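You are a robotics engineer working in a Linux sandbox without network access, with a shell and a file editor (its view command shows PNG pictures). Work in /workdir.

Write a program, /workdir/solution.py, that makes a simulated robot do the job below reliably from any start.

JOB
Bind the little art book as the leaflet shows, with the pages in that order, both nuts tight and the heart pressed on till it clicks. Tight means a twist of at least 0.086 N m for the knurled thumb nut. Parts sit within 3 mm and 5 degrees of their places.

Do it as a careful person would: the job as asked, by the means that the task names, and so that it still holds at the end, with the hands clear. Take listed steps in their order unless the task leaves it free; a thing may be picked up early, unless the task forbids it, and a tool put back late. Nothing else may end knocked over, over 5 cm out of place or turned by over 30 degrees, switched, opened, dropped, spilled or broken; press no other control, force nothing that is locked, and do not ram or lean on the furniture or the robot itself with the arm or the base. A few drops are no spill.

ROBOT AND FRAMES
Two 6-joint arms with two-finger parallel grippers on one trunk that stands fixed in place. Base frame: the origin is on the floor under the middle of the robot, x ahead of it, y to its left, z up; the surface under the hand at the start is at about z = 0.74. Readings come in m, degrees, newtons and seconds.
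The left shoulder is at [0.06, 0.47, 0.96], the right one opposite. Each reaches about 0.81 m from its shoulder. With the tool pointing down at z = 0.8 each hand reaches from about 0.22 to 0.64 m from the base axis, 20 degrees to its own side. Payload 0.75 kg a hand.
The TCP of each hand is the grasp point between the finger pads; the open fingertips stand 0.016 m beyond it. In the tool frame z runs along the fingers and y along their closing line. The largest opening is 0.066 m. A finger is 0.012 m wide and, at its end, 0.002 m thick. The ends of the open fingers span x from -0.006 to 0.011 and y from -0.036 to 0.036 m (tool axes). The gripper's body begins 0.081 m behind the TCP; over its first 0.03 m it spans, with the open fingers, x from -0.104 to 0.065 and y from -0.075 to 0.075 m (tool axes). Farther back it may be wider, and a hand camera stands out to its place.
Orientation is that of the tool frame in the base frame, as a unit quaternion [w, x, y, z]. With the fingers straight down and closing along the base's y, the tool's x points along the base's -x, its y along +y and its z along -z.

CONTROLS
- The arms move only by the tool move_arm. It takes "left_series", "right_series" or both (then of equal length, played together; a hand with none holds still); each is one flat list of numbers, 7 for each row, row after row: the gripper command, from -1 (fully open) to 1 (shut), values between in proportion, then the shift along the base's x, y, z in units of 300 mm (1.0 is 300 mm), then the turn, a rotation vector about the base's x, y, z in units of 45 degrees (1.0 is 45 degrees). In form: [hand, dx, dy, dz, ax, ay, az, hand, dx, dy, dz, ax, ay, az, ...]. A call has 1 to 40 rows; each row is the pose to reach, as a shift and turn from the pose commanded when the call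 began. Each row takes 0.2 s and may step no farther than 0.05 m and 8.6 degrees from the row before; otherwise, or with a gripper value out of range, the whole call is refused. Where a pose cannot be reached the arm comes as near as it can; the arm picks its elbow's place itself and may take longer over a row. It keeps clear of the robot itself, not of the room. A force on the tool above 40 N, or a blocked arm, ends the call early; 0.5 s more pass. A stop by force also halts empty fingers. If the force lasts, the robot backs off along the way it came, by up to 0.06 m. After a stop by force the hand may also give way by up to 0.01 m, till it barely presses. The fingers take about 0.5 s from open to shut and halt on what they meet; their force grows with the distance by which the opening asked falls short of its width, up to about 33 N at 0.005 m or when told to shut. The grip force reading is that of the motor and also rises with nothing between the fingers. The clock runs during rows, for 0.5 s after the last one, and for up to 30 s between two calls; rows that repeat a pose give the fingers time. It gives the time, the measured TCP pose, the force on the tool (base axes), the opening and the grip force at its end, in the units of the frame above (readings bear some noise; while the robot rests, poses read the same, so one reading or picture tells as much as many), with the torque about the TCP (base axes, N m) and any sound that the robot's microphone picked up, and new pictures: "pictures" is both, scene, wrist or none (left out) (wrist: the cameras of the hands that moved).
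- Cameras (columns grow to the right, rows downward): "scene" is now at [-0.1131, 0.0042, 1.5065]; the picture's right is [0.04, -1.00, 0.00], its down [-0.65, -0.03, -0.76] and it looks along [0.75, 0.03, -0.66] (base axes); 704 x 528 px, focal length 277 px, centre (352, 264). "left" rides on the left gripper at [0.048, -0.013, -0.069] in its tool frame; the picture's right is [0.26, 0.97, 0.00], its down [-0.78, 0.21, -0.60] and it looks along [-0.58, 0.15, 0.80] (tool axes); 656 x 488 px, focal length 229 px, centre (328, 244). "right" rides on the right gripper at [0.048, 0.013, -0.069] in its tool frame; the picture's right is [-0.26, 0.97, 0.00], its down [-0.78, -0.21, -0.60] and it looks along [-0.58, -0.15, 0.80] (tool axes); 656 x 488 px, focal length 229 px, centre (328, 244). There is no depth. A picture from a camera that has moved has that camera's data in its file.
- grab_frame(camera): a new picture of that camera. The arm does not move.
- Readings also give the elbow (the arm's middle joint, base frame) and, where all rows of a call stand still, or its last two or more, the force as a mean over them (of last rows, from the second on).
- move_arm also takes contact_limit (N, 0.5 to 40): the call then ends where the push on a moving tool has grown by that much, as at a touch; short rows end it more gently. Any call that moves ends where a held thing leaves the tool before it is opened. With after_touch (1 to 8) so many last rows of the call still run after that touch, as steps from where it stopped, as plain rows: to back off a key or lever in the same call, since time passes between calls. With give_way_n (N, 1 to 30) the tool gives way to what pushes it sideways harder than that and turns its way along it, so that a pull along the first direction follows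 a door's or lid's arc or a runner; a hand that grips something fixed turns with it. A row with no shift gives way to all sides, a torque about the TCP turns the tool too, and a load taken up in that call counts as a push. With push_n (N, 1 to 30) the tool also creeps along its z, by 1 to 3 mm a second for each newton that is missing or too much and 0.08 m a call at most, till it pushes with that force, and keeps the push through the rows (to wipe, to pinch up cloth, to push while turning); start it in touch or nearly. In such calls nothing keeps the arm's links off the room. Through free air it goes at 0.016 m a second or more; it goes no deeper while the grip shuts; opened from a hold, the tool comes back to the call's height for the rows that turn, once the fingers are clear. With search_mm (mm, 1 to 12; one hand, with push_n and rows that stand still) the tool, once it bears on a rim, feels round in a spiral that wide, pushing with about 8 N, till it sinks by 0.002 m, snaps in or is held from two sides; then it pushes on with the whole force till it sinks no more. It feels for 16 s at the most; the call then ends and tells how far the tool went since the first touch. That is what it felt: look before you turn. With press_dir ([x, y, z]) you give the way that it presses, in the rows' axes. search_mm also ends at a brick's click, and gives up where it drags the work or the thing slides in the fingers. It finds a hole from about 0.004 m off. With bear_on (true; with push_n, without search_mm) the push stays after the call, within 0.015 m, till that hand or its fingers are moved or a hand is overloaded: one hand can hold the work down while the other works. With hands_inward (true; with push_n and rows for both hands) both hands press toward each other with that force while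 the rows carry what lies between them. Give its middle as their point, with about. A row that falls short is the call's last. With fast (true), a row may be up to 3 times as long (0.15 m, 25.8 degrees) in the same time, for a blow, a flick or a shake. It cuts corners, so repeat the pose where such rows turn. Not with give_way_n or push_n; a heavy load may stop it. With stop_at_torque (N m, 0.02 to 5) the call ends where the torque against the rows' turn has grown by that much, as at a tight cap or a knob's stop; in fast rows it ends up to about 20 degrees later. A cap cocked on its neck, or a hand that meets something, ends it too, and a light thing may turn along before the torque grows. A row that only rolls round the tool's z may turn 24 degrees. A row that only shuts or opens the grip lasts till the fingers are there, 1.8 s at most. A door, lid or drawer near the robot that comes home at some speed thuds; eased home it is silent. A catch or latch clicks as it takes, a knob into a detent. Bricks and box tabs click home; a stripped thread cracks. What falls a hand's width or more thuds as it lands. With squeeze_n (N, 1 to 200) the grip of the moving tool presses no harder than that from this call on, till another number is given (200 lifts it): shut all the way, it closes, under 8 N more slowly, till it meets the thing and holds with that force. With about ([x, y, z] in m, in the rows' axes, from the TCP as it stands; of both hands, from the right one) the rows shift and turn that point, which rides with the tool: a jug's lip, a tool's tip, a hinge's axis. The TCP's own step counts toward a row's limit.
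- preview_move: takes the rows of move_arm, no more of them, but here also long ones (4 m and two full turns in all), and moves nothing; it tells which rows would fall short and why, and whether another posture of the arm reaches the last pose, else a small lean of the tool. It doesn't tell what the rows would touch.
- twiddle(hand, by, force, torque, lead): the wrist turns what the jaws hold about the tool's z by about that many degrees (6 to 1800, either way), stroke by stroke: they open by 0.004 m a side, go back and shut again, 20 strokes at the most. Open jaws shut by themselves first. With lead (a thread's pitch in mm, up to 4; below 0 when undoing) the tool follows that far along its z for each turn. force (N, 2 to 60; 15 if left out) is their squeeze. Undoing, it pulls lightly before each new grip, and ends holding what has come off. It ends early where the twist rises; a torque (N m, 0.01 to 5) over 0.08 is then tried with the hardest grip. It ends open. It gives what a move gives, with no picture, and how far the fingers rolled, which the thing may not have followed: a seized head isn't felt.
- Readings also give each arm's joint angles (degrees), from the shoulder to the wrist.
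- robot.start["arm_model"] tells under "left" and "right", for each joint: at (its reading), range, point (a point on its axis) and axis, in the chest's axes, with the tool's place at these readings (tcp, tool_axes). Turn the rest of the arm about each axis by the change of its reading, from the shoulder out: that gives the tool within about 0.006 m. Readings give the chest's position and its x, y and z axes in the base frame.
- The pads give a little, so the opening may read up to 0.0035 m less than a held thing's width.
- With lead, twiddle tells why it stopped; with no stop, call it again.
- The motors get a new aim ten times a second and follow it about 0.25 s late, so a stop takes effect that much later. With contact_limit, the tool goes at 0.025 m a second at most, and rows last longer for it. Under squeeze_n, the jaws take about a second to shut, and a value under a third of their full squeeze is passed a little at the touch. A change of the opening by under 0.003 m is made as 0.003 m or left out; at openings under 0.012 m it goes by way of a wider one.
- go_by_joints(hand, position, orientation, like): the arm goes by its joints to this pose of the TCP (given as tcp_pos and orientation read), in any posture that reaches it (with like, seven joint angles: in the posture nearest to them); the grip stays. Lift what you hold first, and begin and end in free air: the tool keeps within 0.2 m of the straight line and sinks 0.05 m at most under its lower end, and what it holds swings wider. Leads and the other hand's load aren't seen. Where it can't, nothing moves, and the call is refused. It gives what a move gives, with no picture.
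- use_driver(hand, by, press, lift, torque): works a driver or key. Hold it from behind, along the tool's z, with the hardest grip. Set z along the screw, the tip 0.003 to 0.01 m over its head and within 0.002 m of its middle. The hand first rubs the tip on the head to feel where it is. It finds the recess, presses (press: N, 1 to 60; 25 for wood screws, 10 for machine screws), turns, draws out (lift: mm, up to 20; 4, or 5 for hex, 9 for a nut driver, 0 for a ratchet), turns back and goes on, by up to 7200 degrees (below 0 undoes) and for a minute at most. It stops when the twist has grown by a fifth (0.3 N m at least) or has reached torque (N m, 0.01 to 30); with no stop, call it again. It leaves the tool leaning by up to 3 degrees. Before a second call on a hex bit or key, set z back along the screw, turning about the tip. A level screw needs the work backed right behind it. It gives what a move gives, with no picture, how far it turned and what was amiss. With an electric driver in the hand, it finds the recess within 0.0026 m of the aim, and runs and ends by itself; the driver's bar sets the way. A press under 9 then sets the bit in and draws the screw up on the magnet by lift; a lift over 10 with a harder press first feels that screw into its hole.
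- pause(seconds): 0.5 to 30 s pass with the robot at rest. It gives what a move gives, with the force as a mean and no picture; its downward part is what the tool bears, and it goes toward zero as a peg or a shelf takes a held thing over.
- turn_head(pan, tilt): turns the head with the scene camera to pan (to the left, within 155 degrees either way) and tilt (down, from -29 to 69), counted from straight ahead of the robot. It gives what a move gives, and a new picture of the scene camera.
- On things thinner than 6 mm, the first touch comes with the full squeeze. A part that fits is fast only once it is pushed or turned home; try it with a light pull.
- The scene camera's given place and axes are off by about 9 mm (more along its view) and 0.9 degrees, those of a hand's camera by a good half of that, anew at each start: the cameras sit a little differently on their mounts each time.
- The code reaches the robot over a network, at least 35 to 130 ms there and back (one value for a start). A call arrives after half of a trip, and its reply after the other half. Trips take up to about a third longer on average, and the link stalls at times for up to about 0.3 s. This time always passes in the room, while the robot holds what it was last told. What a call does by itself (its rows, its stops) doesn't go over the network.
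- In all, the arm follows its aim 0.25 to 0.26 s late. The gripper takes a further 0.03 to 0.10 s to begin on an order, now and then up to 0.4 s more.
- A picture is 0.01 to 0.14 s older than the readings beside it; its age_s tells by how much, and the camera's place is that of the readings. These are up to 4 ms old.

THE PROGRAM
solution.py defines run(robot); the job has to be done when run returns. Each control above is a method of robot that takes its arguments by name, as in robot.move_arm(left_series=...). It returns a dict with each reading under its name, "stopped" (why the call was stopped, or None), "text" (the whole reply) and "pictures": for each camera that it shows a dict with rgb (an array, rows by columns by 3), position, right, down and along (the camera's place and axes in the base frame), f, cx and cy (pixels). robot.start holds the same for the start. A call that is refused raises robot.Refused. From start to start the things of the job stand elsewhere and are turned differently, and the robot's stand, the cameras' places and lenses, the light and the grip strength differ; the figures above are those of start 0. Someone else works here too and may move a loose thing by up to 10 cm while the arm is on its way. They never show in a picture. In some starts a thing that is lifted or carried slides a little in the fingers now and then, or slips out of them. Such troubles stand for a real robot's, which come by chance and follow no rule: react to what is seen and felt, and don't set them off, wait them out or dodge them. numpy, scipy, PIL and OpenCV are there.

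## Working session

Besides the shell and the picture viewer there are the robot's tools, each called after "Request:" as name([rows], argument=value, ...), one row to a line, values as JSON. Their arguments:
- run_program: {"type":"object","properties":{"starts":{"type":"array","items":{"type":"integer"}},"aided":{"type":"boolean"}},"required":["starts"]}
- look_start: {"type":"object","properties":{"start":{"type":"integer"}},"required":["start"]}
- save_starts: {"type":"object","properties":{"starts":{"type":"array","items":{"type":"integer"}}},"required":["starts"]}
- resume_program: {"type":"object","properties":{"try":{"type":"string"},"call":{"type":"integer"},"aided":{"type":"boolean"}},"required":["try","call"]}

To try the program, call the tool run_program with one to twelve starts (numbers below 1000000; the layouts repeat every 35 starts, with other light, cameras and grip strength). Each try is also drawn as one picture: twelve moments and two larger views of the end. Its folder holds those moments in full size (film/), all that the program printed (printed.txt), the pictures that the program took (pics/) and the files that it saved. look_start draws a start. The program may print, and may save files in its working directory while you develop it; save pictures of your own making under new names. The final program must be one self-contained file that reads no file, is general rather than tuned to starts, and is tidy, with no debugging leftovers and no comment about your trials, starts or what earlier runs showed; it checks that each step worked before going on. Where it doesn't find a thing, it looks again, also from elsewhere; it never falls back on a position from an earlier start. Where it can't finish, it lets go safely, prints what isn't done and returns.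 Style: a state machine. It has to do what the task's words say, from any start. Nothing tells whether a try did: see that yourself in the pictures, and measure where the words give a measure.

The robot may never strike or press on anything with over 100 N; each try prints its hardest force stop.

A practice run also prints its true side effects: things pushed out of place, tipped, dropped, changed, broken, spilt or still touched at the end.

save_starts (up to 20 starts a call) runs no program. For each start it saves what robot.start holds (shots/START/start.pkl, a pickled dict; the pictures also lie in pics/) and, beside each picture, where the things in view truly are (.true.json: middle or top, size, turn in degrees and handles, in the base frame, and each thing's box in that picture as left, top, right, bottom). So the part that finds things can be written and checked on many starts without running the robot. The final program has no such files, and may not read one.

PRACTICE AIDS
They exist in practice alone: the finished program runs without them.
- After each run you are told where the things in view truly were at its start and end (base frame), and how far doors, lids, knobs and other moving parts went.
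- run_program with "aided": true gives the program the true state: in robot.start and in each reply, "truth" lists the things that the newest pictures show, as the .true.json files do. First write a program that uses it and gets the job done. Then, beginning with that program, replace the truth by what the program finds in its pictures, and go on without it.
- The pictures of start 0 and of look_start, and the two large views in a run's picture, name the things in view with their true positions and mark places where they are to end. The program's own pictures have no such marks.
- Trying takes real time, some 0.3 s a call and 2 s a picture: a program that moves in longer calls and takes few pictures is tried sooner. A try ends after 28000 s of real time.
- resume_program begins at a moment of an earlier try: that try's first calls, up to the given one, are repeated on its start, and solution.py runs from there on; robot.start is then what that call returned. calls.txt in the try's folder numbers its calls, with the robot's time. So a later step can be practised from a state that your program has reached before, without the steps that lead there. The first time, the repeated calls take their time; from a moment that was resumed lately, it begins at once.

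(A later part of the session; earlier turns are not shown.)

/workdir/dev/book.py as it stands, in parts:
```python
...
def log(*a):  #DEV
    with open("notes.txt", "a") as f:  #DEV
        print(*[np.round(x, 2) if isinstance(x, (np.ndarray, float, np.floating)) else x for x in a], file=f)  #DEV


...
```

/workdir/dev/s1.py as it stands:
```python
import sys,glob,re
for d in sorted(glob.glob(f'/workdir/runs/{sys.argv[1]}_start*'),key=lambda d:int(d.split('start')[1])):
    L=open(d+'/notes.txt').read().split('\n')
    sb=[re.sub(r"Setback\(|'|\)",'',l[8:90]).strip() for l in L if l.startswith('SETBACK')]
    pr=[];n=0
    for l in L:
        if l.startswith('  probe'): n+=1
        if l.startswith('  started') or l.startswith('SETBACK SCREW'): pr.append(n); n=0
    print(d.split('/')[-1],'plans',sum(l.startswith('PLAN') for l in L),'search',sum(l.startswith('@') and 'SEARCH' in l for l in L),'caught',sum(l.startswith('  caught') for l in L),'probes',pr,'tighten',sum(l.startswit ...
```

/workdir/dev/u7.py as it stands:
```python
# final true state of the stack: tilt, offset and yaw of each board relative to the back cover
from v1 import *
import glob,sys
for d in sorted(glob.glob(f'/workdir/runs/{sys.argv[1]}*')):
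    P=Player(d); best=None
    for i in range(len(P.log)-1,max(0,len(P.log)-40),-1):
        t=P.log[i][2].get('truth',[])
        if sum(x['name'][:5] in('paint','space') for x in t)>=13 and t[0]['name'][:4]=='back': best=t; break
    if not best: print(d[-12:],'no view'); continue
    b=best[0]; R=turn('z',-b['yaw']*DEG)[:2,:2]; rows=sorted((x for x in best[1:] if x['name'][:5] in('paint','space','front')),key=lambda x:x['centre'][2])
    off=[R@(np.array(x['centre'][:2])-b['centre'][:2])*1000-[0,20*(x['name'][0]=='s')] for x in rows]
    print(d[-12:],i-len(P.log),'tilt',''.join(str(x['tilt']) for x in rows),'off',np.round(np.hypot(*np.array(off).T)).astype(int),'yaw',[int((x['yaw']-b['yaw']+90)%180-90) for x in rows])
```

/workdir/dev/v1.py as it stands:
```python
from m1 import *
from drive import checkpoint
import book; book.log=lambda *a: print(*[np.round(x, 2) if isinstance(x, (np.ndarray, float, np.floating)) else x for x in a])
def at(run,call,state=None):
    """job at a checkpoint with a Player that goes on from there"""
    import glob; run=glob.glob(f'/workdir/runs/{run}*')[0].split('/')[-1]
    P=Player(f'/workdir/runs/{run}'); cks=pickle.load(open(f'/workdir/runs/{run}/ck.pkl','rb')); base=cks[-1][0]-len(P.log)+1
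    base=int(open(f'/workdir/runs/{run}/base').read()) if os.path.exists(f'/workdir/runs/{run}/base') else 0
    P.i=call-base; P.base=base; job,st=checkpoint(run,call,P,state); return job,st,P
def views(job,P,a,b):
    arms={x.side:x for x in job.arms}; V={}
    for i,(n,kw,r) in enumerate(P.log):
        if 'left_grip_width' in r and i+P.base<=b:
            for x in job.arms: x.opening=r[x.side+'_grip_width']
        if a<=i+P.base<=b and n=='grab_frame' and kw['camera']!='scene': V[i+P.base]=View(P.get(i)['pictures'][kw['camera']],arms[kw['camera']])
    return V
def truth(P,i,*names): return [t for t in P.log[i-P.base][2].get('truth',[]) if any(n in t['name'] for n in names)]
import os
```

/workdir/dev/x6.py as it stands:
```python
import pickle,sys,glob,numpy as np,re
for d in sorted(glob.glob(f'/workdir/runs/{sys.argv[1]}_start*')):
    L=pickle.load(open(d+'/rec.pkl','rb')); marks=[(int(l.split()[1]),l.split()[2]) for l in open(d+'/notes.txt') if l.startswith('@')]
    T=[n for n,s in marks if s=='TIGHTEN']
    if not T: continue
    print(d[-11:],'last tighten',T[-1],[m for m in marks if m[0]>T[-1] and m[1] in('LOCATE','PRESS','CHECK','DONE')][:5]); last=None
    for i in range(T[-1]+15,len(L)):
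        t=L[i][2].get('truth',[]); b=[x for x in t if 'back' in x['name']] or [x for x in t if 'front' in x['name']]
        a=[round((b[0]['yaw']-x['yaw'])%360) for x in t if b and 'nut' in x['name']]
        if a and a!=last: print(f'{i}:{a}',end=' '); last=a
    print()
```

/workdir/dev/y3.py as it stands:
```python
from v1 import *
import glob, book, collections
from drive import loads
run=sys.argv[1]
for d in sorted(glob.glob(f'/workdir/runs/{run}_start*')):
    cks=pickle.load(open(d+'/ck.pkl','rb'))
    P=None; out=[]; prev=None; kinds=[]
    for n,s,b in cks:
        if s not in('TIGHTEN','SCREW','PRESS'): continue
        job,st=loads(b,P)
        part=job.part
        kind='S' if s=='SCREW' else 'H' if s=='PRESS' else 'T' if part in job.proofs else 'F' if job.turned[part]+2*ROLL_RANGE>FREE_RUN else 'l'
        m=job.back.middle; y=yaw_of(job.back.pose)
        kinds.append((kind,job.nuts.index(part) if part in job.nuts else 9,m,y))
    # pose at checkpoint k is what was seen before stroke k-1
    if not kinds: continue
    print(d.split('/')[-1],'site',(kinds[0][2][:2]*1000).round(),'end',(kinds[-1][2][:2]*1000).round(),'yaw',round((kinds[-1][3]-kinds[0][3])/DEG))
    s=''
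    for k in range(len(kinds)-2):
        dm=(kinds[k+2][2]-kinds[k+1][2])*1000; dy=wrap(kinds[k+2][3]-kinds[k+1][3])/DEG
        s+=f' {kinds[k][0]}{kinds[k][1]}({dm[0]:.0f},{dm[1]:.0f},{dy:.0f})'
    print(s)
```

```bash
cd /workdir; python3 dev/s1.py 051; python3 dev/u7.py 051; cd dev; python3 y3.py 051; python3 x6.py 051
```

```text
051_start71 plans 19 search 1 caught 6 probes [12, 12, 11, 2] tighten 22 snd ['snap'] ['THREAD the holes have missed the posts', 'SCREW the nut does not go over the post', 'SCREW the nut does not go over the post', 'SCREW a move was cut short: stopped in row 1 (left hand: the held thing']
051_start72 plans 22 search 1 caught 11 probes [2, 2] tighten 21 snd ['snap'] ['THREAD a move was cut short: stopped in row 4 (left hand: the held thing']
051_start74 plans 24 search 0 caught 11 probes [5, 3] tighten 25 snd ['snap'] []
051_start75 plans 21 search 0 caught 8 probes [2, 2] tighten 21 snd ['snap'] []
051_start76 plans 20 search 0 caught 8 probes [3, 2] tighten 22 snd ['snap'] []
051_start78 plans 25 search 1 caught 10 probes [2, 2] tighten 21 snd ['snap'] []
051_start79 plans 24 search 1 caught 11 probes [2, 2] tighten 25 snd ['snap'] []
051_start82 plans 20 search 0 caught 4 probes [2, 2] tighten 25 snd ['snap'] []
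051_start83 plans 21 search 0 caught 11 probes [2, 3] tighten 21 snd ['snap'] []
051_start84 plans 22 search 0 caught 8 probes [2, 3] tighten 22 snd ['snap'] []
051_start87 plans 25 search 2 caught 12 probes [0, 2, 3] tighten 38 snd [] ['SCREW a move was cut short: stopped in row 6 (left hand: the held thing']
051_start88 plans 22 search 0 caught 8 probes [2, 3] tighten 22 snd ['snap'] []
/051_start71 -24 tilt 000000111122223 off [1 1 0 0 1 1 1 1 1 0 0 0 0 1 1] yaw [0, 0, 0, -1, -1, -1, 0, 0, 0, 0, 0, 0, -1, -1, -1]
/051_start72 -29 tilt 000000111112222 off [0 1 0 1 1 1 1 1 0 1 0 1 1 1 1] yaw [0, 0, 1, 1, 1, 0, 0, 0, 0, 0, 0, 0, 0, 0, -1]
/051_start74 -39 tilt 000000011122223 off [0 1 0 1 0 1 1 1 1 1 1 1 1 1 1] yaw [0, 1, 1, 1, 1, 1, 1, 0, 0, 0, 0, 0, 0, 0, 0]
/051_start75 -37 tilt 00000001111222 off [0 0 0 0 0 1 0 1 0 0 1 1 1 1] yaw [0, 0, 0, 0, 0, -1, 0, 0, 0, 0, -1, -1, -1, -1]
/051_start76 no view
/051_start78 -23 tilt 000000111112222 off [1 0 0 1 1 1 1 0 0 1 1 0 1 1 1] yaw [-1, 0, 0, 0, 0, 0, 0, -1, -1, -1, 0, 0, 0, -1, -1]
/051_start79 no view
/051_start82 -28 tilt 000000111122222 off [0 0 0 0 0 1 0 1 1 0 0 1 0 0 1] yaw [0, 0, 0, 0, 0, 0, 0, 0, 0, -1, 0, 0, 0, 0, -1]
/051_start83 no view
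/051_start84 -23 tilt 000001111112222 off [0 0 0 0 0 0 0 1 0 1 0 1 0 0 0] yaw [0, 0, 0, 0, 0, 0, 0, 0, 0, 0, 0, 0, 0, 0, 0]
/051_start87 -8 tilt 000000011112222 off [1 0 0 1 0 1 1 1 1 1 1 1 1 0 1] yaw [0, 0, 0, 0, 0, 0, 0, 0, 0, 0, 0, 0, 0, 0, -1]
/051_start88 -5 tilt 00001111112222 off [1 1 1 1 1 0 1 1 1 0 1 1 1 1] yaw [0, 1, 1, 1, 1, 1, 0, 0, 0, 0, 0, 0, 0, 0]
051_start71 site [293.  63.] end [307.  62.] yaw -26
 S0(2,-2,-1) S0(3,-13,1) S0(0,0,0) l0(0,-0,-0) l0(1,-0,-1) l0(0,-0,-0) l0(1,-0,-0) l0(1,0,-0) l0(1,-0,-1) l0(-0,0,-0) F0(-2,1,-2) T0(-2,1,-1) T0(-2,1,-2) T0(1,0,0) S1(1,-1,-1) l1(1,-1,-0) l1(2,-1,-1) l1(4,-0,-3) l1(1,-0,-0) l1(2,-1,0) l1(3,-1,-2) F1(-3,6,-4) T1(1,3,-2) T1(0,5,-2) T1(-0,3,-3)
051_start72 site [302.  75.] end [302.  75.] yaw -24
 S0(1,0,-0) l0(-0,-1,-0) l0(0,-1,-0) l0(0,-1,-1) l0(1,-1,-1) l0(0,-1,-0) l0(-1,-1,-1) F0(-2,1,-2) T0(-2,1,-1) T0(-3,2,-1) T0(0,-0,-0) S1(1,-2,-0) l1(0,-1,-1) l1(1,-1,-1) l1(1,-1,-1) l1(1,-2,-1) l1(1,-1,-1) l1(4,-1,-3) F1(-4,6,-3) T1(1,1,-1) T1(1,1,-2) T1(-1,2,-4)
051_start74 site [317. 329.] end [304. 329.] yaw -15
 S0(2,-0,-1) l0(0,-0,-0) l0(1,0,-0) l0(-0,-1,-0) l0(0,-1,-0) l0(-0,-1,-0) l0(-1,-0,-0) F0(-2,1,-2) F0(-4,2,-2) T0(-1,-0,-0) T0(-4,1,-0) T0(1,-1,0) S1(-1,-1,-1) l1(0,-1,-1) l1(1,0,-0) l1(-0,-1,-1) l1(0,-1,-0) l1(-0,-1,-1) l1(-0,-0,-0) l1(0,-0,-1) F1(-2,2,-2) T1(0,0,-1) T1(-0,1,-1) T1(0,0,-1) T0(-1,0,0) T0(-2,0,-0)
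051_start75 site [293.  71.] end [286.  81.] yaw -28
 S0(-0,0,-1) l0(-0,-1,-0) l0(-0,-0,-0) l0(0,-1,-0) l0(-0,-1,-0) l0(0,-1,-0) l0(-1,-1,-0) F0(-2,3,-2) T0(-1,0,-1) T0(-3,2,-2) T0(-0,-0,-1) S1(1,-1,-0) l1(0,-1,-1) l1(0,-0,-1) l1(1,-2,-1) l1(0,-1,-1) l1(1,-2,-2) l1(-0,-1,-1) F1(-3,4,-2) T1(1,4,-2) T1(1,4,-2) T1(-2,7,-6)
051_start76 site [342.  41.] end [339.  34.] yaw -23
 S0(1,-2,-1) l0(-1,-1,0) l0(-0,-1,-0) l0(0,-1,-0) l0(0,-1,-0) l0(0,-1,-0) l0(-1,-0,-0) F0(-2,1,-2) F0(-3,2,0) T0(-1,0,-1) T0(-2,1,-1) T0(1,-1,0) S1(1,-1,-1) l1(1,-2,-3) l1(1,-2,-2) l1(1,-1,-1) l1(1,-1,-1) l1(1,-2,-1) l1(0,-0,-3) F1(-2,4,-2) T1(0,0,-1) T1(0,1,-1) T1(-1,2,-2)
051_start78 site [326. 111.] end [323. 140.] yaw -33
 S0(0,0,0) l0(2,1,-1) l0(1,0,-0) l0(1,-1,-0) l0(1,0,-0) l0(0,-1,0) l0(0,0,-1) F0(-7,5,-8) T0(-2,-3,-1) T0(-7,-0,-6) T0(1,-1,-0) S1(-1,-1,-0) l1(1,-0,0) l1(2,-0,-0) l1(1,-0,0) l1(1,-0,0) l1(1,0,0) l1(2,0,-2) F1(-5,7,-5) T1(2,5,-1) T1(2,4,-1) T1(-1,14,-7)
051_start79 site [292.  58.] end [302.  80.] yaw -41
 S0(1,1,0) l0(0,1,-1) l0(1,-0,-1) l0(0,-0,-1) l0(1,-0,-1) l0(0,1,-0) l0(0,-1,-1) F0(-2,3,-2) F0(-3,4,-4) F0(-1,1,-1) T0(-1,1,-0) T0(-5,4,-3) T0(-3,4,-2) S1(-0,-1,-1) l1(0,-1,-0) l1(1,-1,0) l1(0,-0,-0) l1(0,-0,-0) l1(2,-0,-1) l1(16,0,-17) F1(0,1,-2) T1(1,0,-1) T1(0,-0,-1) T1(1,0,-1) T0(-1,1,0) T0(-2,3,-2)
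051_start82 site [294. -69.] end [ 285. -101.] yaw -23
 S0(1,1,-1) l0(0,1,-0) l0(1,1,-0) l0(-0,1,1) l0(0,0,-1) l0(0,1,0) l0(-0,2,0) F0(-3,-6,-2) T0(-2,-6,-1) F0(-3,-6,-1) T0(-2,-6,-1) T0(-5,-13,-2) T0(1,-0,1) S1(-0,1,-1) l1(1,1,-0) l1(0,0,-0) l1(0,1,-0) l1(-0,1,-0) l1(0,1,-0) l1(-0,1,-0) F1(-2,-1,-3) T1(-0,-3,-1) F1(1,-3,-2) T1(3,-0,-3) T1(1,0,-2) T1(-0,-0,-1)
051_start83 site [307.  44.] end [303.  42.] yaw -21
 S1(0,-0,-1) l1(0,-0,-1) l1(-0,-1,-0) l1(-0,-1,-0) l1(-0,-1,-0) l1(-0,-2,-0) l1(-1,-1,-0) F1(-1,0,-1) T1(-1,0,1) T1(-2,-2,-2) T1(1,-1,0) S0(0,1,0) l0(1,-1,-1) l0(0,-1,-1) l0(1,-1,-2) l0(2,-1,-2) l0(0,-1,-2) l0(-0,-1,-1) F0(-1,2,-2) T0(0,2,-1) T0(-1,3,-2) T0(-1,4,-3)
051_start84 site [325.  37.] end [311.  48.] yaw -37
 S1(-0,0,1) l1(0,-1,-0) l1(-1,-1,-1) l1(-0,-1,-0) l1(-0,-1,0) l1(0,-1,-1) l1(-0,-1,-0) F1(-3,1,-2) F1(-7,5,-5) T1(-1,1,-1) T1(-4,3,-3) T1(-1,1,-0) S0(4,-2,-4) l0(1,-1,-1) l0(1,-1,-2) l0(1,-1,-1) l0(1,-1,-1) l0(1,-1,-2) l0(1,-0,-1) F0(-4,6,-4) T0(0,3,-2) T0(0,1,-2) T0(-2,3,-4)
051_start87 site [373. 286.] end [333. 296.] yaw -27
 S1(0,-1,-1) S0(-1,1,0) l0(1,-0,-1) l0(1,1,-1) l0(1,0,-1) l0(2,1,-1) l0(-0,1,-2) l0(0,0,-1) F0(-2,1,-1) F0(-3,2,-1) T0(-2,-2,-1) T0(-2,-1,-1) T0(-1,2,0) T0(-2,0,0) T0(-2,-2,0) F0(-1,3,-1) T0(-3,-2,-1) T0(-1,0,-0) T0(-2,0,-1) F0(-7,2,-3) T0(-3,-1,-2) F0(-4,-1,0) T0(-2,-1,-0) T0(-7,-1,-2) T0(1,-1,-0) S1(1,-0,-1) l1(0,0,-0) l1(1,0,0) l1(1,0,-0) l1(1,0,0) l1(1,0,0) l1(0,1,-1) F1(-1,3,-1) T1(-2,2,-1) F1(-1,-1,-2) T1(-1,1,-1) T1(0,1,-1) T1(1,1,-1) T0(-2,-1,0)
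051_start88 site [377. 267.] end [353. 271.] yaw -21
 S0(-1,-1,1) l0(-0,-1,-0) l0(0,-1,-0) l0(-1,-2,0) l0(-0,-1,-0) l0(0,-0,-0) l0(-0,0,-1) F0(-4,0,-2) F0(-7,1,-1) T0(-3,-0,-1) T0(-5,2,0) T0(2,-0,-0) S1(2,-2,-0) l1(1,-1,-1) l1(0,-0,-0) l1(0,-1,-1) l1(1,-1,-1) l1(-0,-1,-1) l1(-0,-1,-0) F1(-7,6,-3) T1(-0,2,-2) T1(1,4,-3) T1(-1,3,-3)
051_start71 last tighten 1886 [(1918, 'LOCATE'), (1939, 'PRESS'), (1957, 'CHECK'), (1964, 'DONE')]
1901:[143, 193] 1909:[143, 192] 1911:[143, 195] 1917:[143, 196] 1921:[142, 195] 1942:[143, 196] 1948:[143, 195] 1961:[142, 194] 
051_start72 last tighten 1523 [(1556, 'LOCATE'), (1577, 'PRESS'), (1600, 'CHECK'), (1607, 'DONE')]
1538:[316, 352] 1549:[318, 352] 1550:[317, 351] 1551:[318, 352] 1554:[317, 351] 1559:[316, 350] 1564:[317, 351] 
051_start74 last tighten 1779 [(1824, 'LOCATE'), (1847, 'PRESS'), (1864, 'CHECK'), (1871, 'DONE')]
1794:[338, 251] 1817:[338, 254] 1820:[338, 255] 1823:[338, 254] 1824:[337, 251] 
051_start75 last tighten 1427 [(1459, 'LOCATE'), (1480, 'PRESS'), (1497, 'CHECK'), (1504, 'DONE')]
1442:[212, 84] 1451:[212, 83] 1452:[212, 84] 1453:[212, 83] 1454:[213, 84] 1455:[212, 84] 1456:[212, 83] 1457:[213, 84] 1458:[212, 84] 1462:[211, 83] 1469:[212] 1483:[212, 84] 1491:[212, 83] 1497:[212, 84] 1501:[211, 83] 
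051_start76 last tighten 1400 [(1432, 'LOCATE'), (1459, 'PRESS'), (1475, 'CHECK'), (1482, 'DONE')]
1415:[146, 239] 1425:[146, 242] 1426:[146, 244] 1427:[146, 245] 1429:[147, 245] 1431:[146, 244] 1469:[145, 244] 1473:[146, 244] 
051_start78 last tighten 1501 [(1536, 'LOCATE'), (1557, 'PRESS'), (1575, 'CHECK'), (1582, 'DONE')]
1516:[114, 53] 1529:[115, 54] 1530:[114, 53] 1531:[115, 54] 1534:[114, 53] 1536:[115, 54] 1539:[114, 53] 1561:[115, 54] 1579:[114, 53] 
051_start79 last tighten 1746 [(1779, 'LOCATE'), (1800, 'PRESS'), (1821, 'CHECK'), (1827, 'DONE')]
1761:[34, 354] 1772:[37, 354] 1773:[39, 355] 1774:[40, 355] 1777:[39, 354] 1779:[31, 354] 1816:[31, 353] 
051_start82 last tighten 1541 [(1574, 'LOCATE'), (1596, 'PRESS'), (1619, 'CHECK'), (1625, 'DONE')]
1556:[85, 61] 1569:[85, 62] 1570:[85, 64] 1571:[85, 65] 1574:[85, 64] 1578:[84, 63] 1616:[83, 63] 
051_start83 last tighten 1517 [(1551, 'LOCATE'), (1575, 'PRESS'), (1597, 'CHECK'), (1604, 'DONE')]
1532:[15, 298] 1544:[15, 300] 1546:[16, 300] 1547:[16, 301] 1548:[15, 300] 1554:[14, 299] 1560:[15, 300] 1578:[14, 299] 
051_start84 last tighten 1500 [(1532, 'LOCATE'), (1583, 'PRESS'), (1600, 'CHECK'), (1607, 'DONE')]
1515:[141, 131] 1523:[142, 132] 1527:[144, 132] 1528:[147, 132] 1529:[146, 131] 
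051_start87 last tighten 2278 [(2324, 'LOCATE'), (2344, 'LOCATE'), (2350, 'DONE')]
2293:[344, 301] 2313:[343, 300] 2318:[344, 301] 2322:[343, 294] 2324:[339, 277] 2338:[340] 2344:[339, 277] 
051_start88 last tighten 1610 [(1642, 'LOCATE'), (1664, 'PRESS'), (1680, 'CHECK'), (1687, 'DONE')]
1625:[269, 320] 1633:[270, 321] 1635:[269, 322] 1636:[269, 324] 1638:[270, 324] 1639:[269, 324] 1640:[270, 324] 1645:[269, 323] 1666:[270] 1674:[269] 1684:[269, 324] 
```

```bash
cd /workdir; grep -v "home\|twist" runs/051_start87/notes.txt | grep -n "heart" | head -20; grep -v "home\|twist" runs/051_start87/notes.txt | tail -70 | cut -c1-220
```

```text
15:   examine heart 6 105 0.63 [3.13] [294.89 276.37 757.22] [  -1.99   -0.26 -142.45]
382:   examine heart 4 77 0.64 [2.81] [294.62 276.41 756.92] [   1.22   -3.5  -141.58]
724:   examine heart 3 47 0.51 [2.25] [276.03 282.03 757.18] [  -2.05   -1.45 -114.02]
   released [('t', 344), ('t', 268)] ['b-108.0']
@ 2038 PLAN 3452
@ 2038 TIGHTEN 3452
  book 13 74 0.6 [-1.62  1.36 -3.12] [ 0.48  0.29 -0.72]
  nut 29 0.45 [36.57  1.16  9.96] 2282
   gripped [('t', 344), ('t', 268)] ['b-109.0']
   STOPPED out of reach ["left hand out of reach, approached as far as the arm can: row 1 (row 1: the arm can't take that pose from this posture; short by 0.0 m and 3.0 degrees)"]
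   released [('t', 329), ('t', 264)] ['b-111.0']
@ 2068 PLAN 3510
@ 2068 TIGHTEN 3510
  book 1 100 0.79 [-1.55 -1.38 -2.16] [-0.34  1.16 -1.95]
  nut 29 0.45 [36.4   0.38 11.02] 2312
   gripped [('t', 328), ('t', 264)] ['b-111.0']
  test 0.12 0.26 0.1
   STOPPED out of reach ["left hand out of reach, approached as far as the arm can: row 1 (row 1: the arm can't take that pose from this posture; short by 0.0 m and 3.0 degrees)"]
   released [('t', 341), ('t', 263)] ['b-112.0']
@ 2105 PLAN 3579
@ 2105 TIGHTEN 3579
  book 1 91 0.75 [-0.85  0.6  -3.2 ] [ 1.01  1.87 -1.22]
  nut 30 0.47 [36.78  0.75 10.72] 2342
   gripped [('t', 341), ('t', 263)] ['b-112.0']
  test 0.26 0.27 0.1
   STOPPED out of reach ["left hand out of reach, approached as far as the arm can: row 1 (row 1: the arm can't take that pose from this posture; short by 0.0 m and 3.0 degrees)"]
   released [('t', 344), ('t', 264)] ['b-112.0']
@ 2138 PLAN 3632
@ 2138 TIGHTEN 3632
  book 1 92 0.77 [-0.07  0.38 -2.19] [ 0.27  1.34 -0.63]
  nut 27 0.42 [36.55  0.82 11.55] 2360
   gripped [('t', 344), ('t', 264)] ['b-112.0']
  test 0.23 0.27 0.1
   STOPPED out of reach ["left hand out of reach, approached as far as the arm can: row 1 (row 1: the arm can't take that pose from this posture; short by 0.0 m and 3.0 degrees)"]
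   released [('t', 344), ('t', 263)] ['b-113.0']
@ 2176 PLAN 3693
@ 2176 TIGHTEN 3693
  book 1 127 0.84 [ 0.61  0.46 -1.84] [ 0.59  2.23 -1.  ]
  nut 38 0.59 [-35.25  -0.25  12.35] 3397
   gripped [('t', 343), ('t', 262)] ['f-114.0']
  test 0.13 0.13 0.09
   STOPPED out of reach ["left hand out of reach, approached as far as the arm can: row 1 (row 1: the arm can't take that pose from this posture; short by 0.0 m and 3.0 degrees)"]
   released [('t', 342), ('t', 279)] ['f-114.0']
@ 2227 PLAN 3773
@ 2227 TIGHTEN 3773
  book 1 109 0.73 [-2.4  -1.34 -2.14] [-0.07  1.77  0.17]
  nut 35 0.55 [-35.55  -0.42   9.67] 3427
   gripped [('t', 341), ('t', 278)] ['f-114.0']
  test 0.12 0.25 0.09
   STOPPED out of reach ["left hand out of reach, approached as far as the arm can: row 1 (row 1: the arm can't take that pose from this posture; short by 0.0 m and 4.0 degrees)"]
   released [('t', 344), ('t', 301)] ['f-114.0']
@ 2278 PLAN 3857
@ 2278 TIGHTEN 3857
  book 1 121 0.8 [-2.38 -0.27 -1.95] [-0.02  1.85 -0.23]
  nut 35 0.55 [-35.4   -0.48  10.03] 3457
   gripped [('t', 343), ('t', 300)] ['f-114.0']
  test 0.25 0.26 0.09
   STOPPED out of reach ["left hand out of reach, approached as far as the arm can: row 1 (row 1: the arm can't take that pose from this posture; short by 0.0 m and 3.0 degrees)"]
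   released [('t', 339), ('t', 277)] ['f-115.0']
@ 2324 LOCATE 3923
   examine front cover 2 78 0.55 [1.9  1.75 2.09 2.07] [346.61 286.87 799.43] [  -1.92   -0.51 -114.64]
  located [-2.15 -1.15 -2.07] [ 0.33  1.96 -0.51]
@ 2329 PLAN 3926
@ 2329 SEARCH 3928
   examine front cover 5 153 0.6 [1.66 1.76 2.15 2.15] [345.58 287.36 799.36] [  -2.81   -1.35 -114.81]
   examine heart 3 47 0.51 [2.25] [276.03 282.03 757.18] [  -2.05   -1.45 -114.02]
  searched 0.12 5 []
@ 2344 LOCATE 3938
   examine front cover 2 101 0.71 [1.92 1.71 2.08 2.05] [345.81 286.88 798.82] [  -2.53   -0.38 -114.77]
  located [ 0.23 -0.48 -2.68] [0.71 2.46 0.03]
@ 2349 PLAN 3942
@ 2349 FINISH 3944
@ 2350 DONE 3945
```

```bash
cd /workdir; grep -c "STOPPED out of reach" runs/051_*/notes.txt runs/048_*/notes.txt; cd dev; cat > y7.py <<'E'
from v1 import *
job,st,P=at('051_start87',2278)
for i in range(2308,2325):
    n,kw,r=P.log[i]
    k={a:(np.round(np.reshape(b,(-1,7))*[1,300,300,300,45,45,45],1)[[0,-1]].tolist(),len(b)//7) if 'series' in a else b for a,b in kw.items()}
    print(i,n,k,'\n     ',r['t'],r['left_tcp_pos'],r['left_joint angles'],r['left_grip_width'],r['left_force'],r['stopped'],[ (t['name'][:5],t['yaw']) for t in r.get('truth',[]) if 'nut' in t['name']])
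print(P.log[2322][2]['text'])
E
python3 y7.py
```

```text
runs/051_start71/notes.txt:0
runs/051_start72/notes.txt:0
runs/051_start74/notes.txt:0
runs/051_start75/notes.txt:0
runs/051_start76/notes.txt:0
runs/051_start78/notes.txt:8
runs/051_start79/notes.txt:0
runs/051_start82/notes.txt:0
runs/051_start83/notes.txt:0
runs/051_start84/notes.txt:0
runs/051_start87/notes.txt:25
runs/051_start88/notes.txt:0
runs/048_start35/notes.txt:9
runs/048_start38/notes.txt:0
runs/048_start40/notes.txt:0
runs/048_start41/notes.txt:0
runs/048_start42/notes.txt:0
runs/048_start43/notes.txt:0
runs/048_start44/notes.txt:0
runs/048_start46/notes.txt:0
runs/048_start47/notes.txt:0
runs/048_start50/notes.txt:2
runs/048_start51/notes.txt:0
runs/048_start54/notes.txt:0
2308 move_arm {'left_series': ([[-0.0, -1.2, 1.3, -4.9, 0.0, 0.0, 0.0], [-0.0, -1.2, 1.3, -4.9, 0.0, 0.0, 0.0]], 1)} 
      3139.5 [0.3685, 0.3161, 0.83] [26.8, 13.0, 0.0, 121.2, -0.8, 44.6, 23.7] 0.034 [0.8, -1.1, 1.3] None [('knurl', -98.0), ('knurl', -55.0)]
2309 move_arm {'left_series': ([[-0.0, -0.2, 1.3, -3.0, 0.0, 0.0, 0.0], [-0.0, -0.2, 1.3, -3.0, 0.0, 0.0, 0.0]], 1)} 
      3140.3 [0.3672, 0.3169, 0.8272] [26.8, 13.2, 0.0, 121.7, -0.8, 43.8, 23.7] 0.034 [0.7, -0.4, 0.5] None [('knurl', -98.0), ('knurl', -55.0)]
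2310 move_arm {'left_series': ([[-0.0, 0.5, 1.1, -2.2, 0.0, 0.0, 0.0], [-0.0, 0.5, 1.1, -2.2, 0.0, 0.0, 0.0]], 1)} 
      3141.1 [0.3684, 0.3187, 0.825] [26.5, 13.5, 0.0, 121.8, -0.8, 43.5, 23.4] 0.034 [1.0, -0.9, 0.5] None [('knurl', -98.0), ('knurl', -55.0)]
2311 move_arm {'left_series': ([[-0.0, -0.0, -0.0, -1.5, 0.0, 0.0, 0.0], [-0.0, -0.0, -0.0, -1.5, 0.0, 0.0, 0.0]], 1)} 
      3141.8 [0.3679, 0.319, 0.8234] [26.5, 13.6, 0.0, 122.0, -0.8, 43.2, 23.3] 0.034 [1.4, -0.7, 0.9] None [('knurl', -98.0), ('knurl', -55.0)]
2312 move_arm {'left_series': ([[-0.0, -0.0, -0.0, -4.0, 0.0, 0.0, 0.0], [-0.0, -0.0, -0.0, -4.0, 0.0, 0.0, 0.0]], 1)} 
      3142.6 [0.3679, 0.3188, 0.8188] [26.5, 14.4, 0.0, 122.0, -0.8, 42.5, 23.3] 0.034 [0.8, -0.4, 2.1] None [('knurl', -98.0), ('knurl', -55.0)]
2313 move_arm {'left_series': ([[1.0, 0.0, 0.0, 0.0, 0.0, 0.0, 0.0], [1.0, 0.0, 0.0, 0.0, 0.0, 0.0, 0.0]], 2), 'squeeze_n': 200} 
      3143.8 [0.3676, 0.3192, 0.8186] [26.4, 14.4, 0.0, 122.0, -0.8, 42.6, 23.3] 0.0198 [0.3, -0.4, 2.0] None [('knurl', -97.0), ('knurl', -54.0)]
2314 move_arm {'left_series': ([[1.0, -1.8, 0.6, -2.0, 0.2, 0.3, 0.0], [1.0, -12.5, 4.2, -14.1, 1.3, 2.2, 0.2]], 7)} 
      3145.8 [0.3677, 0.3195, 0.8172] [26.4, 14.6, 0.0, 122.2, -0.8, 42.1, 23.4] 0.0201 [4.0, -1.1, 17.7] None [('knurl', -97.0), ('knurl', -54.0)]
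2315 move_arm {'left_series': ([[1.0, 0.1, 0.3, 0.1, -0.0, -0.1, 0.1], [1.0, 0.1, 0.3, 0.1, -0.0, -0.1, 0.1]], 1)} 
      3146.5 [0.3675, 0.3196, 0.817] [26.4, 14.6, 0.0, 122.2, -0.8, 42.1, 23.4] 0.0198 [3.2, -2.7, 17.5] None [('knurl', -97.0), ('knurl', -54.0)]
2316 move_arm {'left_series': ([[1.0, 0.0, 0.0, 0.0, -0.0, 0.1, -3.0], [1.0, 0.0, 0.0, 0.0, -0.0, 0.1, -3.0]], 1)} 
      3147.3 [0.3672, 0.3194, 0.8159] [26.4, 14.6, 0.0, 122.5, -0.8, 41.6, 21.1] 0.0201 [2.5, -2.8, 16.9] None [('knurl', -97.0), ('knurl', -54.0)]
2317 move_arm {'left_series': ([[1.0, 0.0, 0.0, 0.0, -0.0, 0.1, -3.0], [1.0, 0.0, 0.0, 0.0, -0.0, 0.1, -3.0]], 1)} 
      3148.1 [0.3669, 0.3196, 0.8149] [26.4, 14.8, 0.0, 122.5, -0.8, 41.6, 18.5] 0.0201 [2.8, -1.8, 15.7] None [('knurl', -97.0), ('knurl', -54.0)]
2318 move_arm {'left_series': ([[1.0, 0.0, 0.0, 0.0, -0.0, 0.1, -3.0], [1.0, 0.0, 0.0, 0.0, -0.0, 0.1, -3.0]], 1)} 
      3148.8 [0.3667, 0.3195, 0.8149] [26.4, 14.8, 0.0, 122.5, -0.7, 41.7, 15.2] 0.0201 [3.3, -3.7, 15.0] None [('knurl', -98.0), ('knurl', -55.0)]
2319 move_arm {'left_series': ([[1.0, 0.0, 0.0, 0.0, -0.0, 0.1, -3.0], [1.0, 0.0, 0.0, 0.0, -0.0, 0.1, -3.0]], 1)} 
      3149.6 [0.3666, 0.3194, 0.8148] [26.4, 14.8, 0.0, 122.4, -0.6, 41.7, 12.5] 0.0201 [3.7, -3.9, 14.3] None [('knurl', -98.0), ('knurl', -55.0)]
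2320 move_arm {'left_series': ([[1.0, 0.0, 0.0, 0.0, -0.0, 0.1, -3.0], [1.0, 0.0, 0.0, 0.0, -0.0, 0.1, -3.0]], 1)} 
      3150.4 [0.3667, 0.3191, 0.8148] [26.4, 14.8, 0.0, 122.4, -0.6, 41.7, 9.1] 0.0198 [3.1, -2.8, 15.2] None [('knurl', -98.0), ('knurl', -55.0)]
2321 move_arm {'left_series': ([[1.0, 0.0, 0.0, 0.0, -0.0, 0.1, -3.0], [1.0, 0.0, 0.0, 0.0, -0.0, 0.1, -3.0]], 1)} 
      3151.2 [0.3668, 0.319, 0.8149] [26.4, 14.8, 0.0, 122.4, -0.5, 41.7, 6.1] 0.0198 [3.4, -2.8, 15.2] None [('knurl', -98.0), ('knurl', -55.0)]
2322 move_arm {'left_series': ([[-0.0, 0.0, 0.0, 0.0, 0.0, 0.0, 0.0], [-0.0, 0.0, 0.0, 0.0, 0.0, 0.0, 0.0]], 2)} 
      3153.5 [0.3677, 0.3195, 0.8156] [26.3, 14.7, 0.0, 122.3, -0.5, 41.8, 5.8] 0.0337 [0.3, 0.9, 0.2] None [('knurl', -98.0), ('knurl', -49.0)]
2323 go_by_joints {'hand': 'left', 'position': [0.3717817287438876, 0.31789129418327533, 0.8217322706158375], 'orientation': [0.02050286003720063, 0.18136354728798929, 0.9832008601200684, -0.0017219478999725875]} 
      3154.2 [0.3668, 0.3199, 0.8157] [26.3, 14.7, 0.0, 122.3, -0.5, 42.0, 5.7] 0.0337 [-0.7, 0.2, 0.6] None [('knurl', -98.0), ('knurl', -49.0)]
2324 move_arm {'left_series': ([[-0.0, 2.7, -1.3, 9.6, -0.3, -0.6, -0.0], [-0.0, 2.3, -1.0, 35.5, -0.3, -0.7, 0.0]], 4)} 
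      3155.6 [0.3659, 0.3215, 0.8445] [26.3, 10.6, 0.0, 121.1, -0.8, 47.5, 5.8] 0.0337 [0.1, -0.3, -2.3] None [('knurl', -94.0), ('knurl', -32.0)]
t: 3153.5
left_tcp_pos: [0.3677, 0.3195, 0.8156]
left_orientation: [0.011, 0.181, 0.984, 0.0]
left_force: [0.3, 0.9, 0.2]
left_mean force: [0.11, 0.66, 1.04]
left_ft_torque: [0.03, -0.01, 0.0]
left_grip_width: 0.0337
left_gripper_force: 0.0
left_joint angles: [26.3, 14.7, 0.0, 122.3, -0.5, 41.8, 5.8]
left_elbow: [0.1802, 0.4109, 1.235]
left hand out of reach, approached as far as the arm can: row 1 (row 1: the arm can't take that pose from this posture; short by 0.0 m and 3.0 degrees)
right_tcp_pos: [0.3027, -0.5024, 1.038]
right_orientation: [0.019, 0.01, 1.0, -0.009]
right_force: [-0.4, -1.0, -0.5]
right_mean force: [-0.17, -0.42, -0.2]
right_ft_torque: [-0.01, -0.01, -0.01]
right_grip_width: 0.0314
right_gripper_force: 0.1
right_joint angles: [-7.0, -23.0, 0.0, 117.2, -0.8, 83.5, -5.9]
right_elbow: [-0.0019, -0.4621, 1.2588]
left joints allow a turn about the tool's z of: [180.0, -170.0]
chest position: [0.0001, -0.0, 0.96]
chest axes: [[1.0, 0.0, 0.0], [0.0, 1.0, 0.0], [0.0, 0.0, 1.0]]
head pan, tilt: [149.9, 0.1]
```

View /workdir/runs/051_start87/film.png

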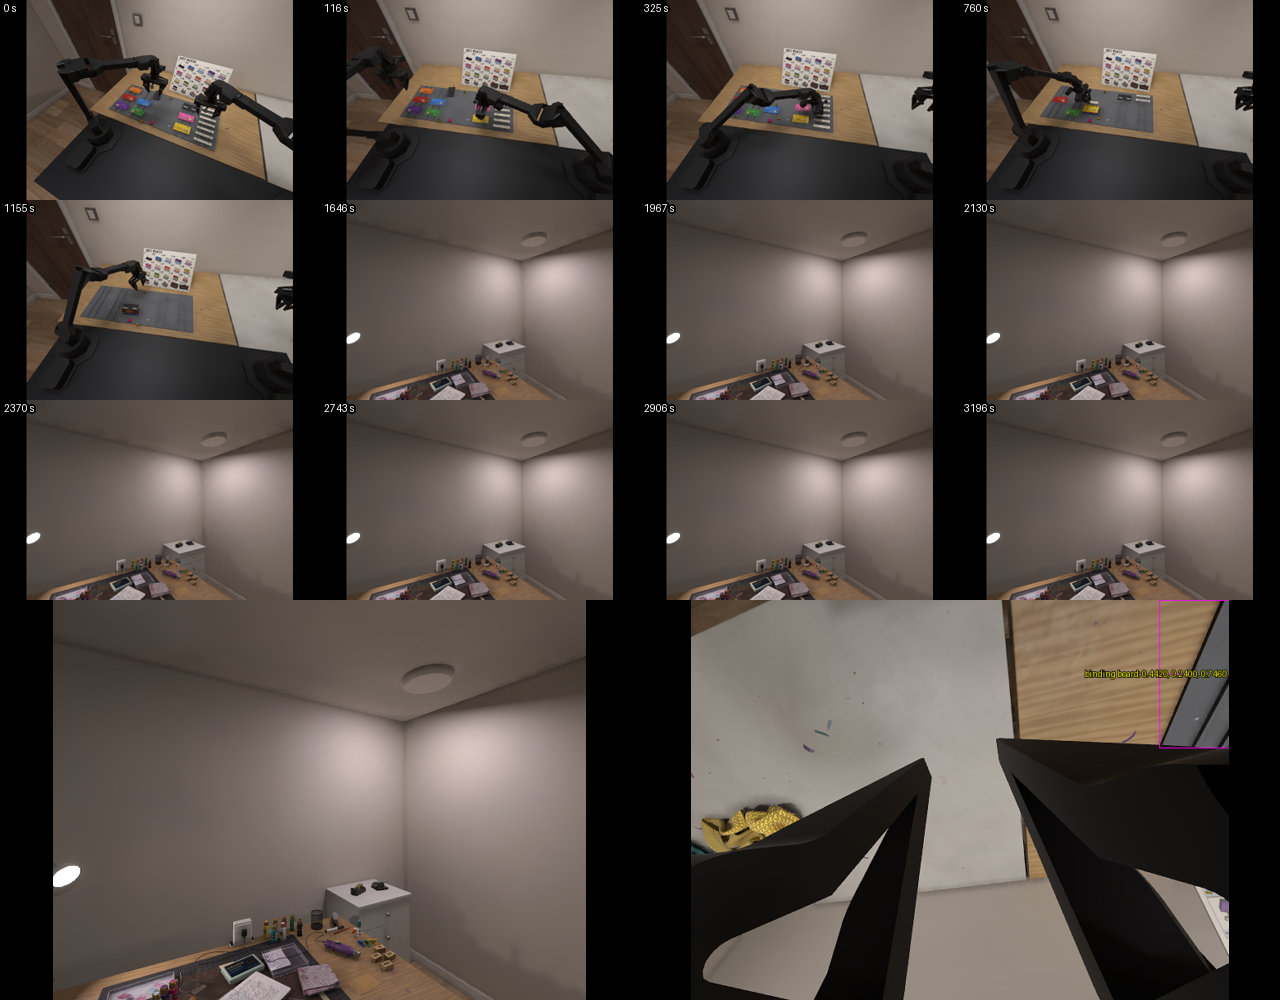

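```bash
cd /workdir; grep -v "home\|twist" runs/051_start71/notes.txt | awk '/PLAN nut/{c++} c>=1' | head -90 | cut -c1-170
```

```text
PLAN nut left BIND [534.58 231.04 756.66] [308.68 101.25 813.  ] 0.01
@ 755 LOOK 808
   examine nut 2 54 0.84 [2.76] [533.78 231.11 758.43] [ 0.13 -1.96  0.15]
  seen [-0.6   0.09  1.77] [ 0.  0. -0.]
@ 761 PICK 814
  sunk 0.2 [-0.81 -0.27 -0.2 ]
  gripped 19.6 25.4
  lifted 19.6
@ 772 SCREW 824
  in hand 12 0.75 [ 0.29 -0.07  1.56  0.   -0.   -0.  ]
  beside 26.23 [-12.  12.  20.] 0.0
  in hand 16 1.0 [ 0.83 -0.12  0.62  0.    0.   -0.  ]
  book 1 42 0.95 [ 0.18 -2.43 -0.72] [-0.39 -1.72 -0.12]
  posts [0.53] [-0.24  1.62  0.39] 0.04
  probe 0 5 [0.56 5.64 0.02] 3.0 [-0.5  1.1  6.1]
  probe 0 0 [ 0.57 -0.02  0.12] 4.49 [-0.1  0.7  8.9]
  probe 2.2 0 [ 1.93 -0.35  0.02] 3.2 [-1.3  1.2  8.1]
  probe -1.6 0 [-0.64  0.27 -0.04] 4.42 [-0.7  1.8  9.8]
  probe 4.4 0 [ 4.9  -0.16  0.16] 3.31 [-0.9  1.6  7.4]
  probe 3.3 2 [4.82 1.64 0.41] 4.1 [-0.6  0.5  7.8]
  probe 3.3 -2 [ 3.97 -2.04 -0.19] 3.5 [-0.1  0.2  7. ]
  probe 1.1 2 [ 2.73  1.57 -0.39] 3.71 [-0.1  0.8  7. ]
  probe 1.1 -2 [ 1.32 -1.69  1.01] 3.58 [-0.1  0.8  8.3]
  probe 6.6 0 [ 7.22  0.26 -0.9 ] 3.4 [-0.5  1.3  7.3]
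  probe 5.5 2 [ 5.76  2.16 -1.28] 4.0 [-0.7  1.1  7.4]
  probe 5.5 -2 [ 6.52 -2.42 -0.71] 4.2 [0.3 1.7 7.6]
SETBACK SCREW Setback('the nut does not go over the post') 
@ 941 RECOVER 1018
@ 942 SCREW 1019
  in hand 11 0.65 [-0.83 -0.15  1.17  0.   -0.   -0.  ]
  beside 24.08 [-6. 12. 20.] 0.0
  in hand 12 0.71 [-1.19 -0.02  1.72 -0.   -0.    0.  ]
  book 1 41 0.98 [ 0.68 -0.11 -0.66] [-0.45 -1.76 -0.66]
  posts [0.59] [ 0.97 -2.04 -0.37] -0.61
  probe 0 5 [0.64 4.54 1.08] 3.4 [-0.9  0.3  6.8]
  probe 0 0 [-0.58 -0.86  0.81] 3.48 [-2.6  2.1  7.6]
  probe 2.2 0 [ 2.43 -0.51 -0.89] 4.0 [-1.4  0.1  8.6]
  probe -1.6 0 [-1.87 -0.63  0.8 ] 3.6 [-0.1  1.9 10.6]
  probe 4.4 0 [ 4.13 -0.39 -0.8 ] 3.29 [-0.7  1.6  9.4]
  probe 3.3 2 [ 2.51  1.39 -1.39] 4.09 [-1.3  2.3  7.2]
  probe 3.3 -2 [ 3.07 -2.46 -1.61] 3.19 [-2.1  1.4  7.6]
  probe 1.1 2 [ 1.43  1.26 -1.6 ] 4.4 [-1.3  1.8 12.9]
  probe 1.1 -2 [ 0.71 -1.97 -2.2 ] 3.61 [-0.5  2.2  8.2]
  probe 6.6 0 [ 7.04 -0.55 -2.4 ] 4.4 [-2.3  3.7  9.6]
  probe 5.5 2 [ 5.5   1.29 -2.8 ] 4.2 [-0.8  3.1 10.8]
  probe 5.5 -2 [ 5.52 -2.18 -2.98] 4.2 [-0.1  0.5 10.4]
SETBACK SCREW Setback('the nut does not go over the post') 
@ 1114 RECOVER 1417
@ 1115 SCREW 1421
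  in hand 11 0.65 [-1.92  0.28  2.66 -0.   -0.   -0.  ]
  beside 23.32 [ 0. 12. 20.] -0.0
  in hand 10 0.56 [-2.75  0.52  4.08 -0.01 -0.   -0.  ]
  book 1 35 0.71 [  0.7  -10.63   1.12] [14.82  4.46  0.33]
  posts [0.] [0. 0. 0.] 0.0
  probe 0 5 [0.61 4.51 1.63] 3.6 [-0.9  2.3  9.2]
  probe 0 0 [ 0.12 -0.82  0.02] 4.31 [-1.   1.7 10.6]
  probe 2.2 0 [ 1.95  0.09 -0.13] 4.01 [-1.3  3.   8.1]
  probe -1.6 0 [-1.37 -0.84 -0.7 ] 4.01 [0.1 0.3 9.8]
  probe 4.4 0 [ 3.93 -0.   -0.89] 4.39 [-1.6  3.3  9.9]
  probe 3.3 2 [ 3.92  1.29 -1.39] 3.81 [-1.6  1.5  8.4]
  probe 3.3 -2 [ 2.78 -2.77 -1.32] 3.01 [-0.5  1.   9.1]
  probe 1.1 2 [ 1.33  2.11 -1.91] 3.3 [0.1 2.6 7.1]
  probe 1.1 -2 [ 1.26 -2.51 -2.08] 4.0 [-0.7  1.7 11.5]
  probe 6.6 0 [ 7.06 -0.11 -2.1 ] 4.2 [-1.   3.7 10.1]
  probe 5.5 2 [ 6.06  1.58 -2.68] 3.99 [-0.7  2.  10.5]
   STOPPED stopped in row 1 (left hand): the held thing left the tool; the commanded pose is now the measured one []
SETBACK SCREW Setback('a move was cut short: stopped in row 1 (left hand): the held thing left the tool; the commanded pose is now the measured one') 
@ 1245 RECOVER 1799
@ 1248 SEARCH 1803
   examine front cover 4 179 0.86 [1.9  2.   2.06 2.07] [318.44  49.69 799.86] [ -0.6    0.03 -83.47]
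   examine nut 4 83 0.73 [2.33] [349.37 157.05 757.44] [ 7.05 -3.38 16.97]
   examine nut 3 49 0.61 [2.43] [315.01  85.3  815.99] [1.73 0.23 0.  ]
  searched 0.12 5 []
@ 1263 LOCATE 1815
   examine front cover 2 132 0.92 [1.93 1.93 2.08 2.11] [318.13  49.47 799.83] [ -0.4   -0.18 -83.46]
  located [-0.3  -0.21 -1.67] [-0.22  0.37  0.  ]
@ 1268 PLAN 1820
@ 1268 TIGHTEN 1820
  book 1 101 0.83 [ 0.28  0.05 -1.9 ] [-0.37  0.39  0.04]
  nut 33 0.52 [-36.15   0.65  14.54] 0
   gripped [] ['b-84.0']
   released [] ['b-85.0']
@ 1286 PLAN 1861
@ 1286 TIGHTEN 1861
  book 1 106 0.88 [ 0.47 -0.25 -1.33] [-0.76  0.21 -0.3 ]
  nut 43 0.67 [-35.73   0.46  15.12] 315
   gripped [] ['b-85.0']
   released [] ['b-85.0']
@ 1305 PLAN 1908
@ 1305 TIGHTEN 1908
```

```bash
cd /workdir; for s in 78 79 72 87; do echo == $s; grep -v "home\|twist" runs/051_start$s/notes.txt | grep -B7 -A7 -m1 "SEARCH" | cut -c1-170; done
```

```text
== 78
@ 743 DRAG 820
  sunk -1.55 [0.96 0.97 1.55]
  gripped 2.7 16.3
@ 756 PLAN 848
PLAN front cover left BIND [438.62  -8.22 758.63] [343.28 110.36 804.5 ] 0.02
@ 756 LOOK 848
   examine front cover 2 8 0.06 [0.52 1.89 1.15 1.99] [418.8  -12.96 756.  ] [-7.07  2.58 91.41]
@ 762 SEARCH 855
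   examine nut 4 62 0.53 [2.36] [421.71  83.89 757.41] [-0.92  5.21 -0.22]
   examine front cover 4 58 0.27 [0.21 1.75 1.7  1.83] [265.55  22.78 747.43] [ -4.47  -6.83 -80.69]
   examine front cover 5 211 0.65 [2.08 2.02 2.04 2.04] [453.19 -23.38 756.75] [   0.42    0.34 -127.88]
  searched 0.12 7 []
@ 778 LOCATE 871
   examine spacer 2 125 0.88 [2.5  2.92] [344.02 110.43 796.16] [ 0.77  0.06 92.79]
  located [ 0.74  0.07 -1.34] [-0.09  0.77  0.46]
== 79
   examine nut 6 165 0.95 [3.21] [526.29 -45.78 757.84] [ 1.73  2.85 17.23]
   examine heart 6 63 0.37 [3.19] [582.54 220.31 756.09] [   5.01   -2.78 -133.8 ]
lost ['heart']
@ 78 LOCATE 158
   examine back cover 2 133 0.94 [3.99 1.72] [452.58  66.52 751.48] [   0.25   -0.14 -145.86]
  located [-0.28 -0.31 -0.23] [-0.35 -0.5  -0.  ]
@ 84 PLAN 168
@ 84 SEARCH 168
   examine back cover 3 162 0.96 [4.63 1.85] [452.66  66.52 751.42] [  -0.68   -0.25 -145.71]
   examine heart 4 82 0.8 [3.01] [583.16 219.34 756.41] [-1.48  3.24  3.34]
  searched 0.12 5 []
@ 100 LOCATE 186
   examine back cover 2 114 0.81 [4.18 1.66] [452.61  66.99 751.8 ] [   0.46   -0.31 -145.7 ]
  located [-0.05  0.47  0.38] [-0.98 -0.59  0.01]
@ 106 PLAN 193
== 72
  lifted 57.3
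@ 730 THREAD 744
  in hand 76 0.94 [-1.56 -0.1  -1.06 -0.15 -0.15  0.3 ]
  beside 87.9 [-54.   6.  20.] 30.0
   STOPPED stopped in row 4 (left hand): the held thing left the tool; the commanded pose is now the measured one []
SETBACK THREAD Setback('a move was cut short: stopped in row 4 (left hand): the held thing left the tool; the commanded pose is now the measured one') 
@ 733 RECOVER 751
@ 736 SEARCH 753
   examine nut 5 135 0.84 [2.61] [371.52 162.61 758.  ] [ 0.25  0.12 17.17]
   examine red page 3 199 0.94 [4.12 1.98] [300.41 211.26 748.87] [ 0.28  0.08 51.77]
  searched 0.12 5 []
@ 752 LOCATE 767
   examine spacer 2 130 0.92 [2.5  2.76] [322.02  78.29 791.24] [ 0.26 -0.01 91.98]
  located [0.49 0.69 0.24] [-0.    0.26  0.03]
@ 757 PLAN 772
== 87
  lifted 19.8
@ 870 SCREW 978
  in hand 15 0.88 [ 0.73  0.03 -1.01 -0.   -0.   -0.  ]
  beside 23.32 [-12.   0.  20.] 0.0
   STOPPED stopped in row 6 (left hand): the held thing left the tool; the commanded pose is now the measured one []
SETBACK SCREW Setback('a move was cut short: stopped in row 6 (left hand): the held thing left the tool; the commanded pose is now the measured one') 
@ 872 RECOVER 980
@ 875 SEARCH 981
   examine front cover 2 122 0.88 [1.7  2.16 2.17 2.16] [393.3  287.2  799.85] [ -0.96   0.02 -86.37]
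   examine heart 4 77 0.64 [2.81] [294.62 276.41 756.92] [   1.22   -3.5  -141.58]
   examine nut 3 43 0.45 [3.21] [270.46 216.2  753.05] [ 3.89 -0.45 -0.01]
  searched 0.12 5 []
@ 890 LOCATE 991
   examine front cover 2 133 0.94 [1.96 2.07 2.07 2.04] [393.95 287.49 800.06] [ -0.12  -0.32 -86.17]
  located [ 0.65  0.3  -1.44] [-0.33  0.1   0.2 ]
```

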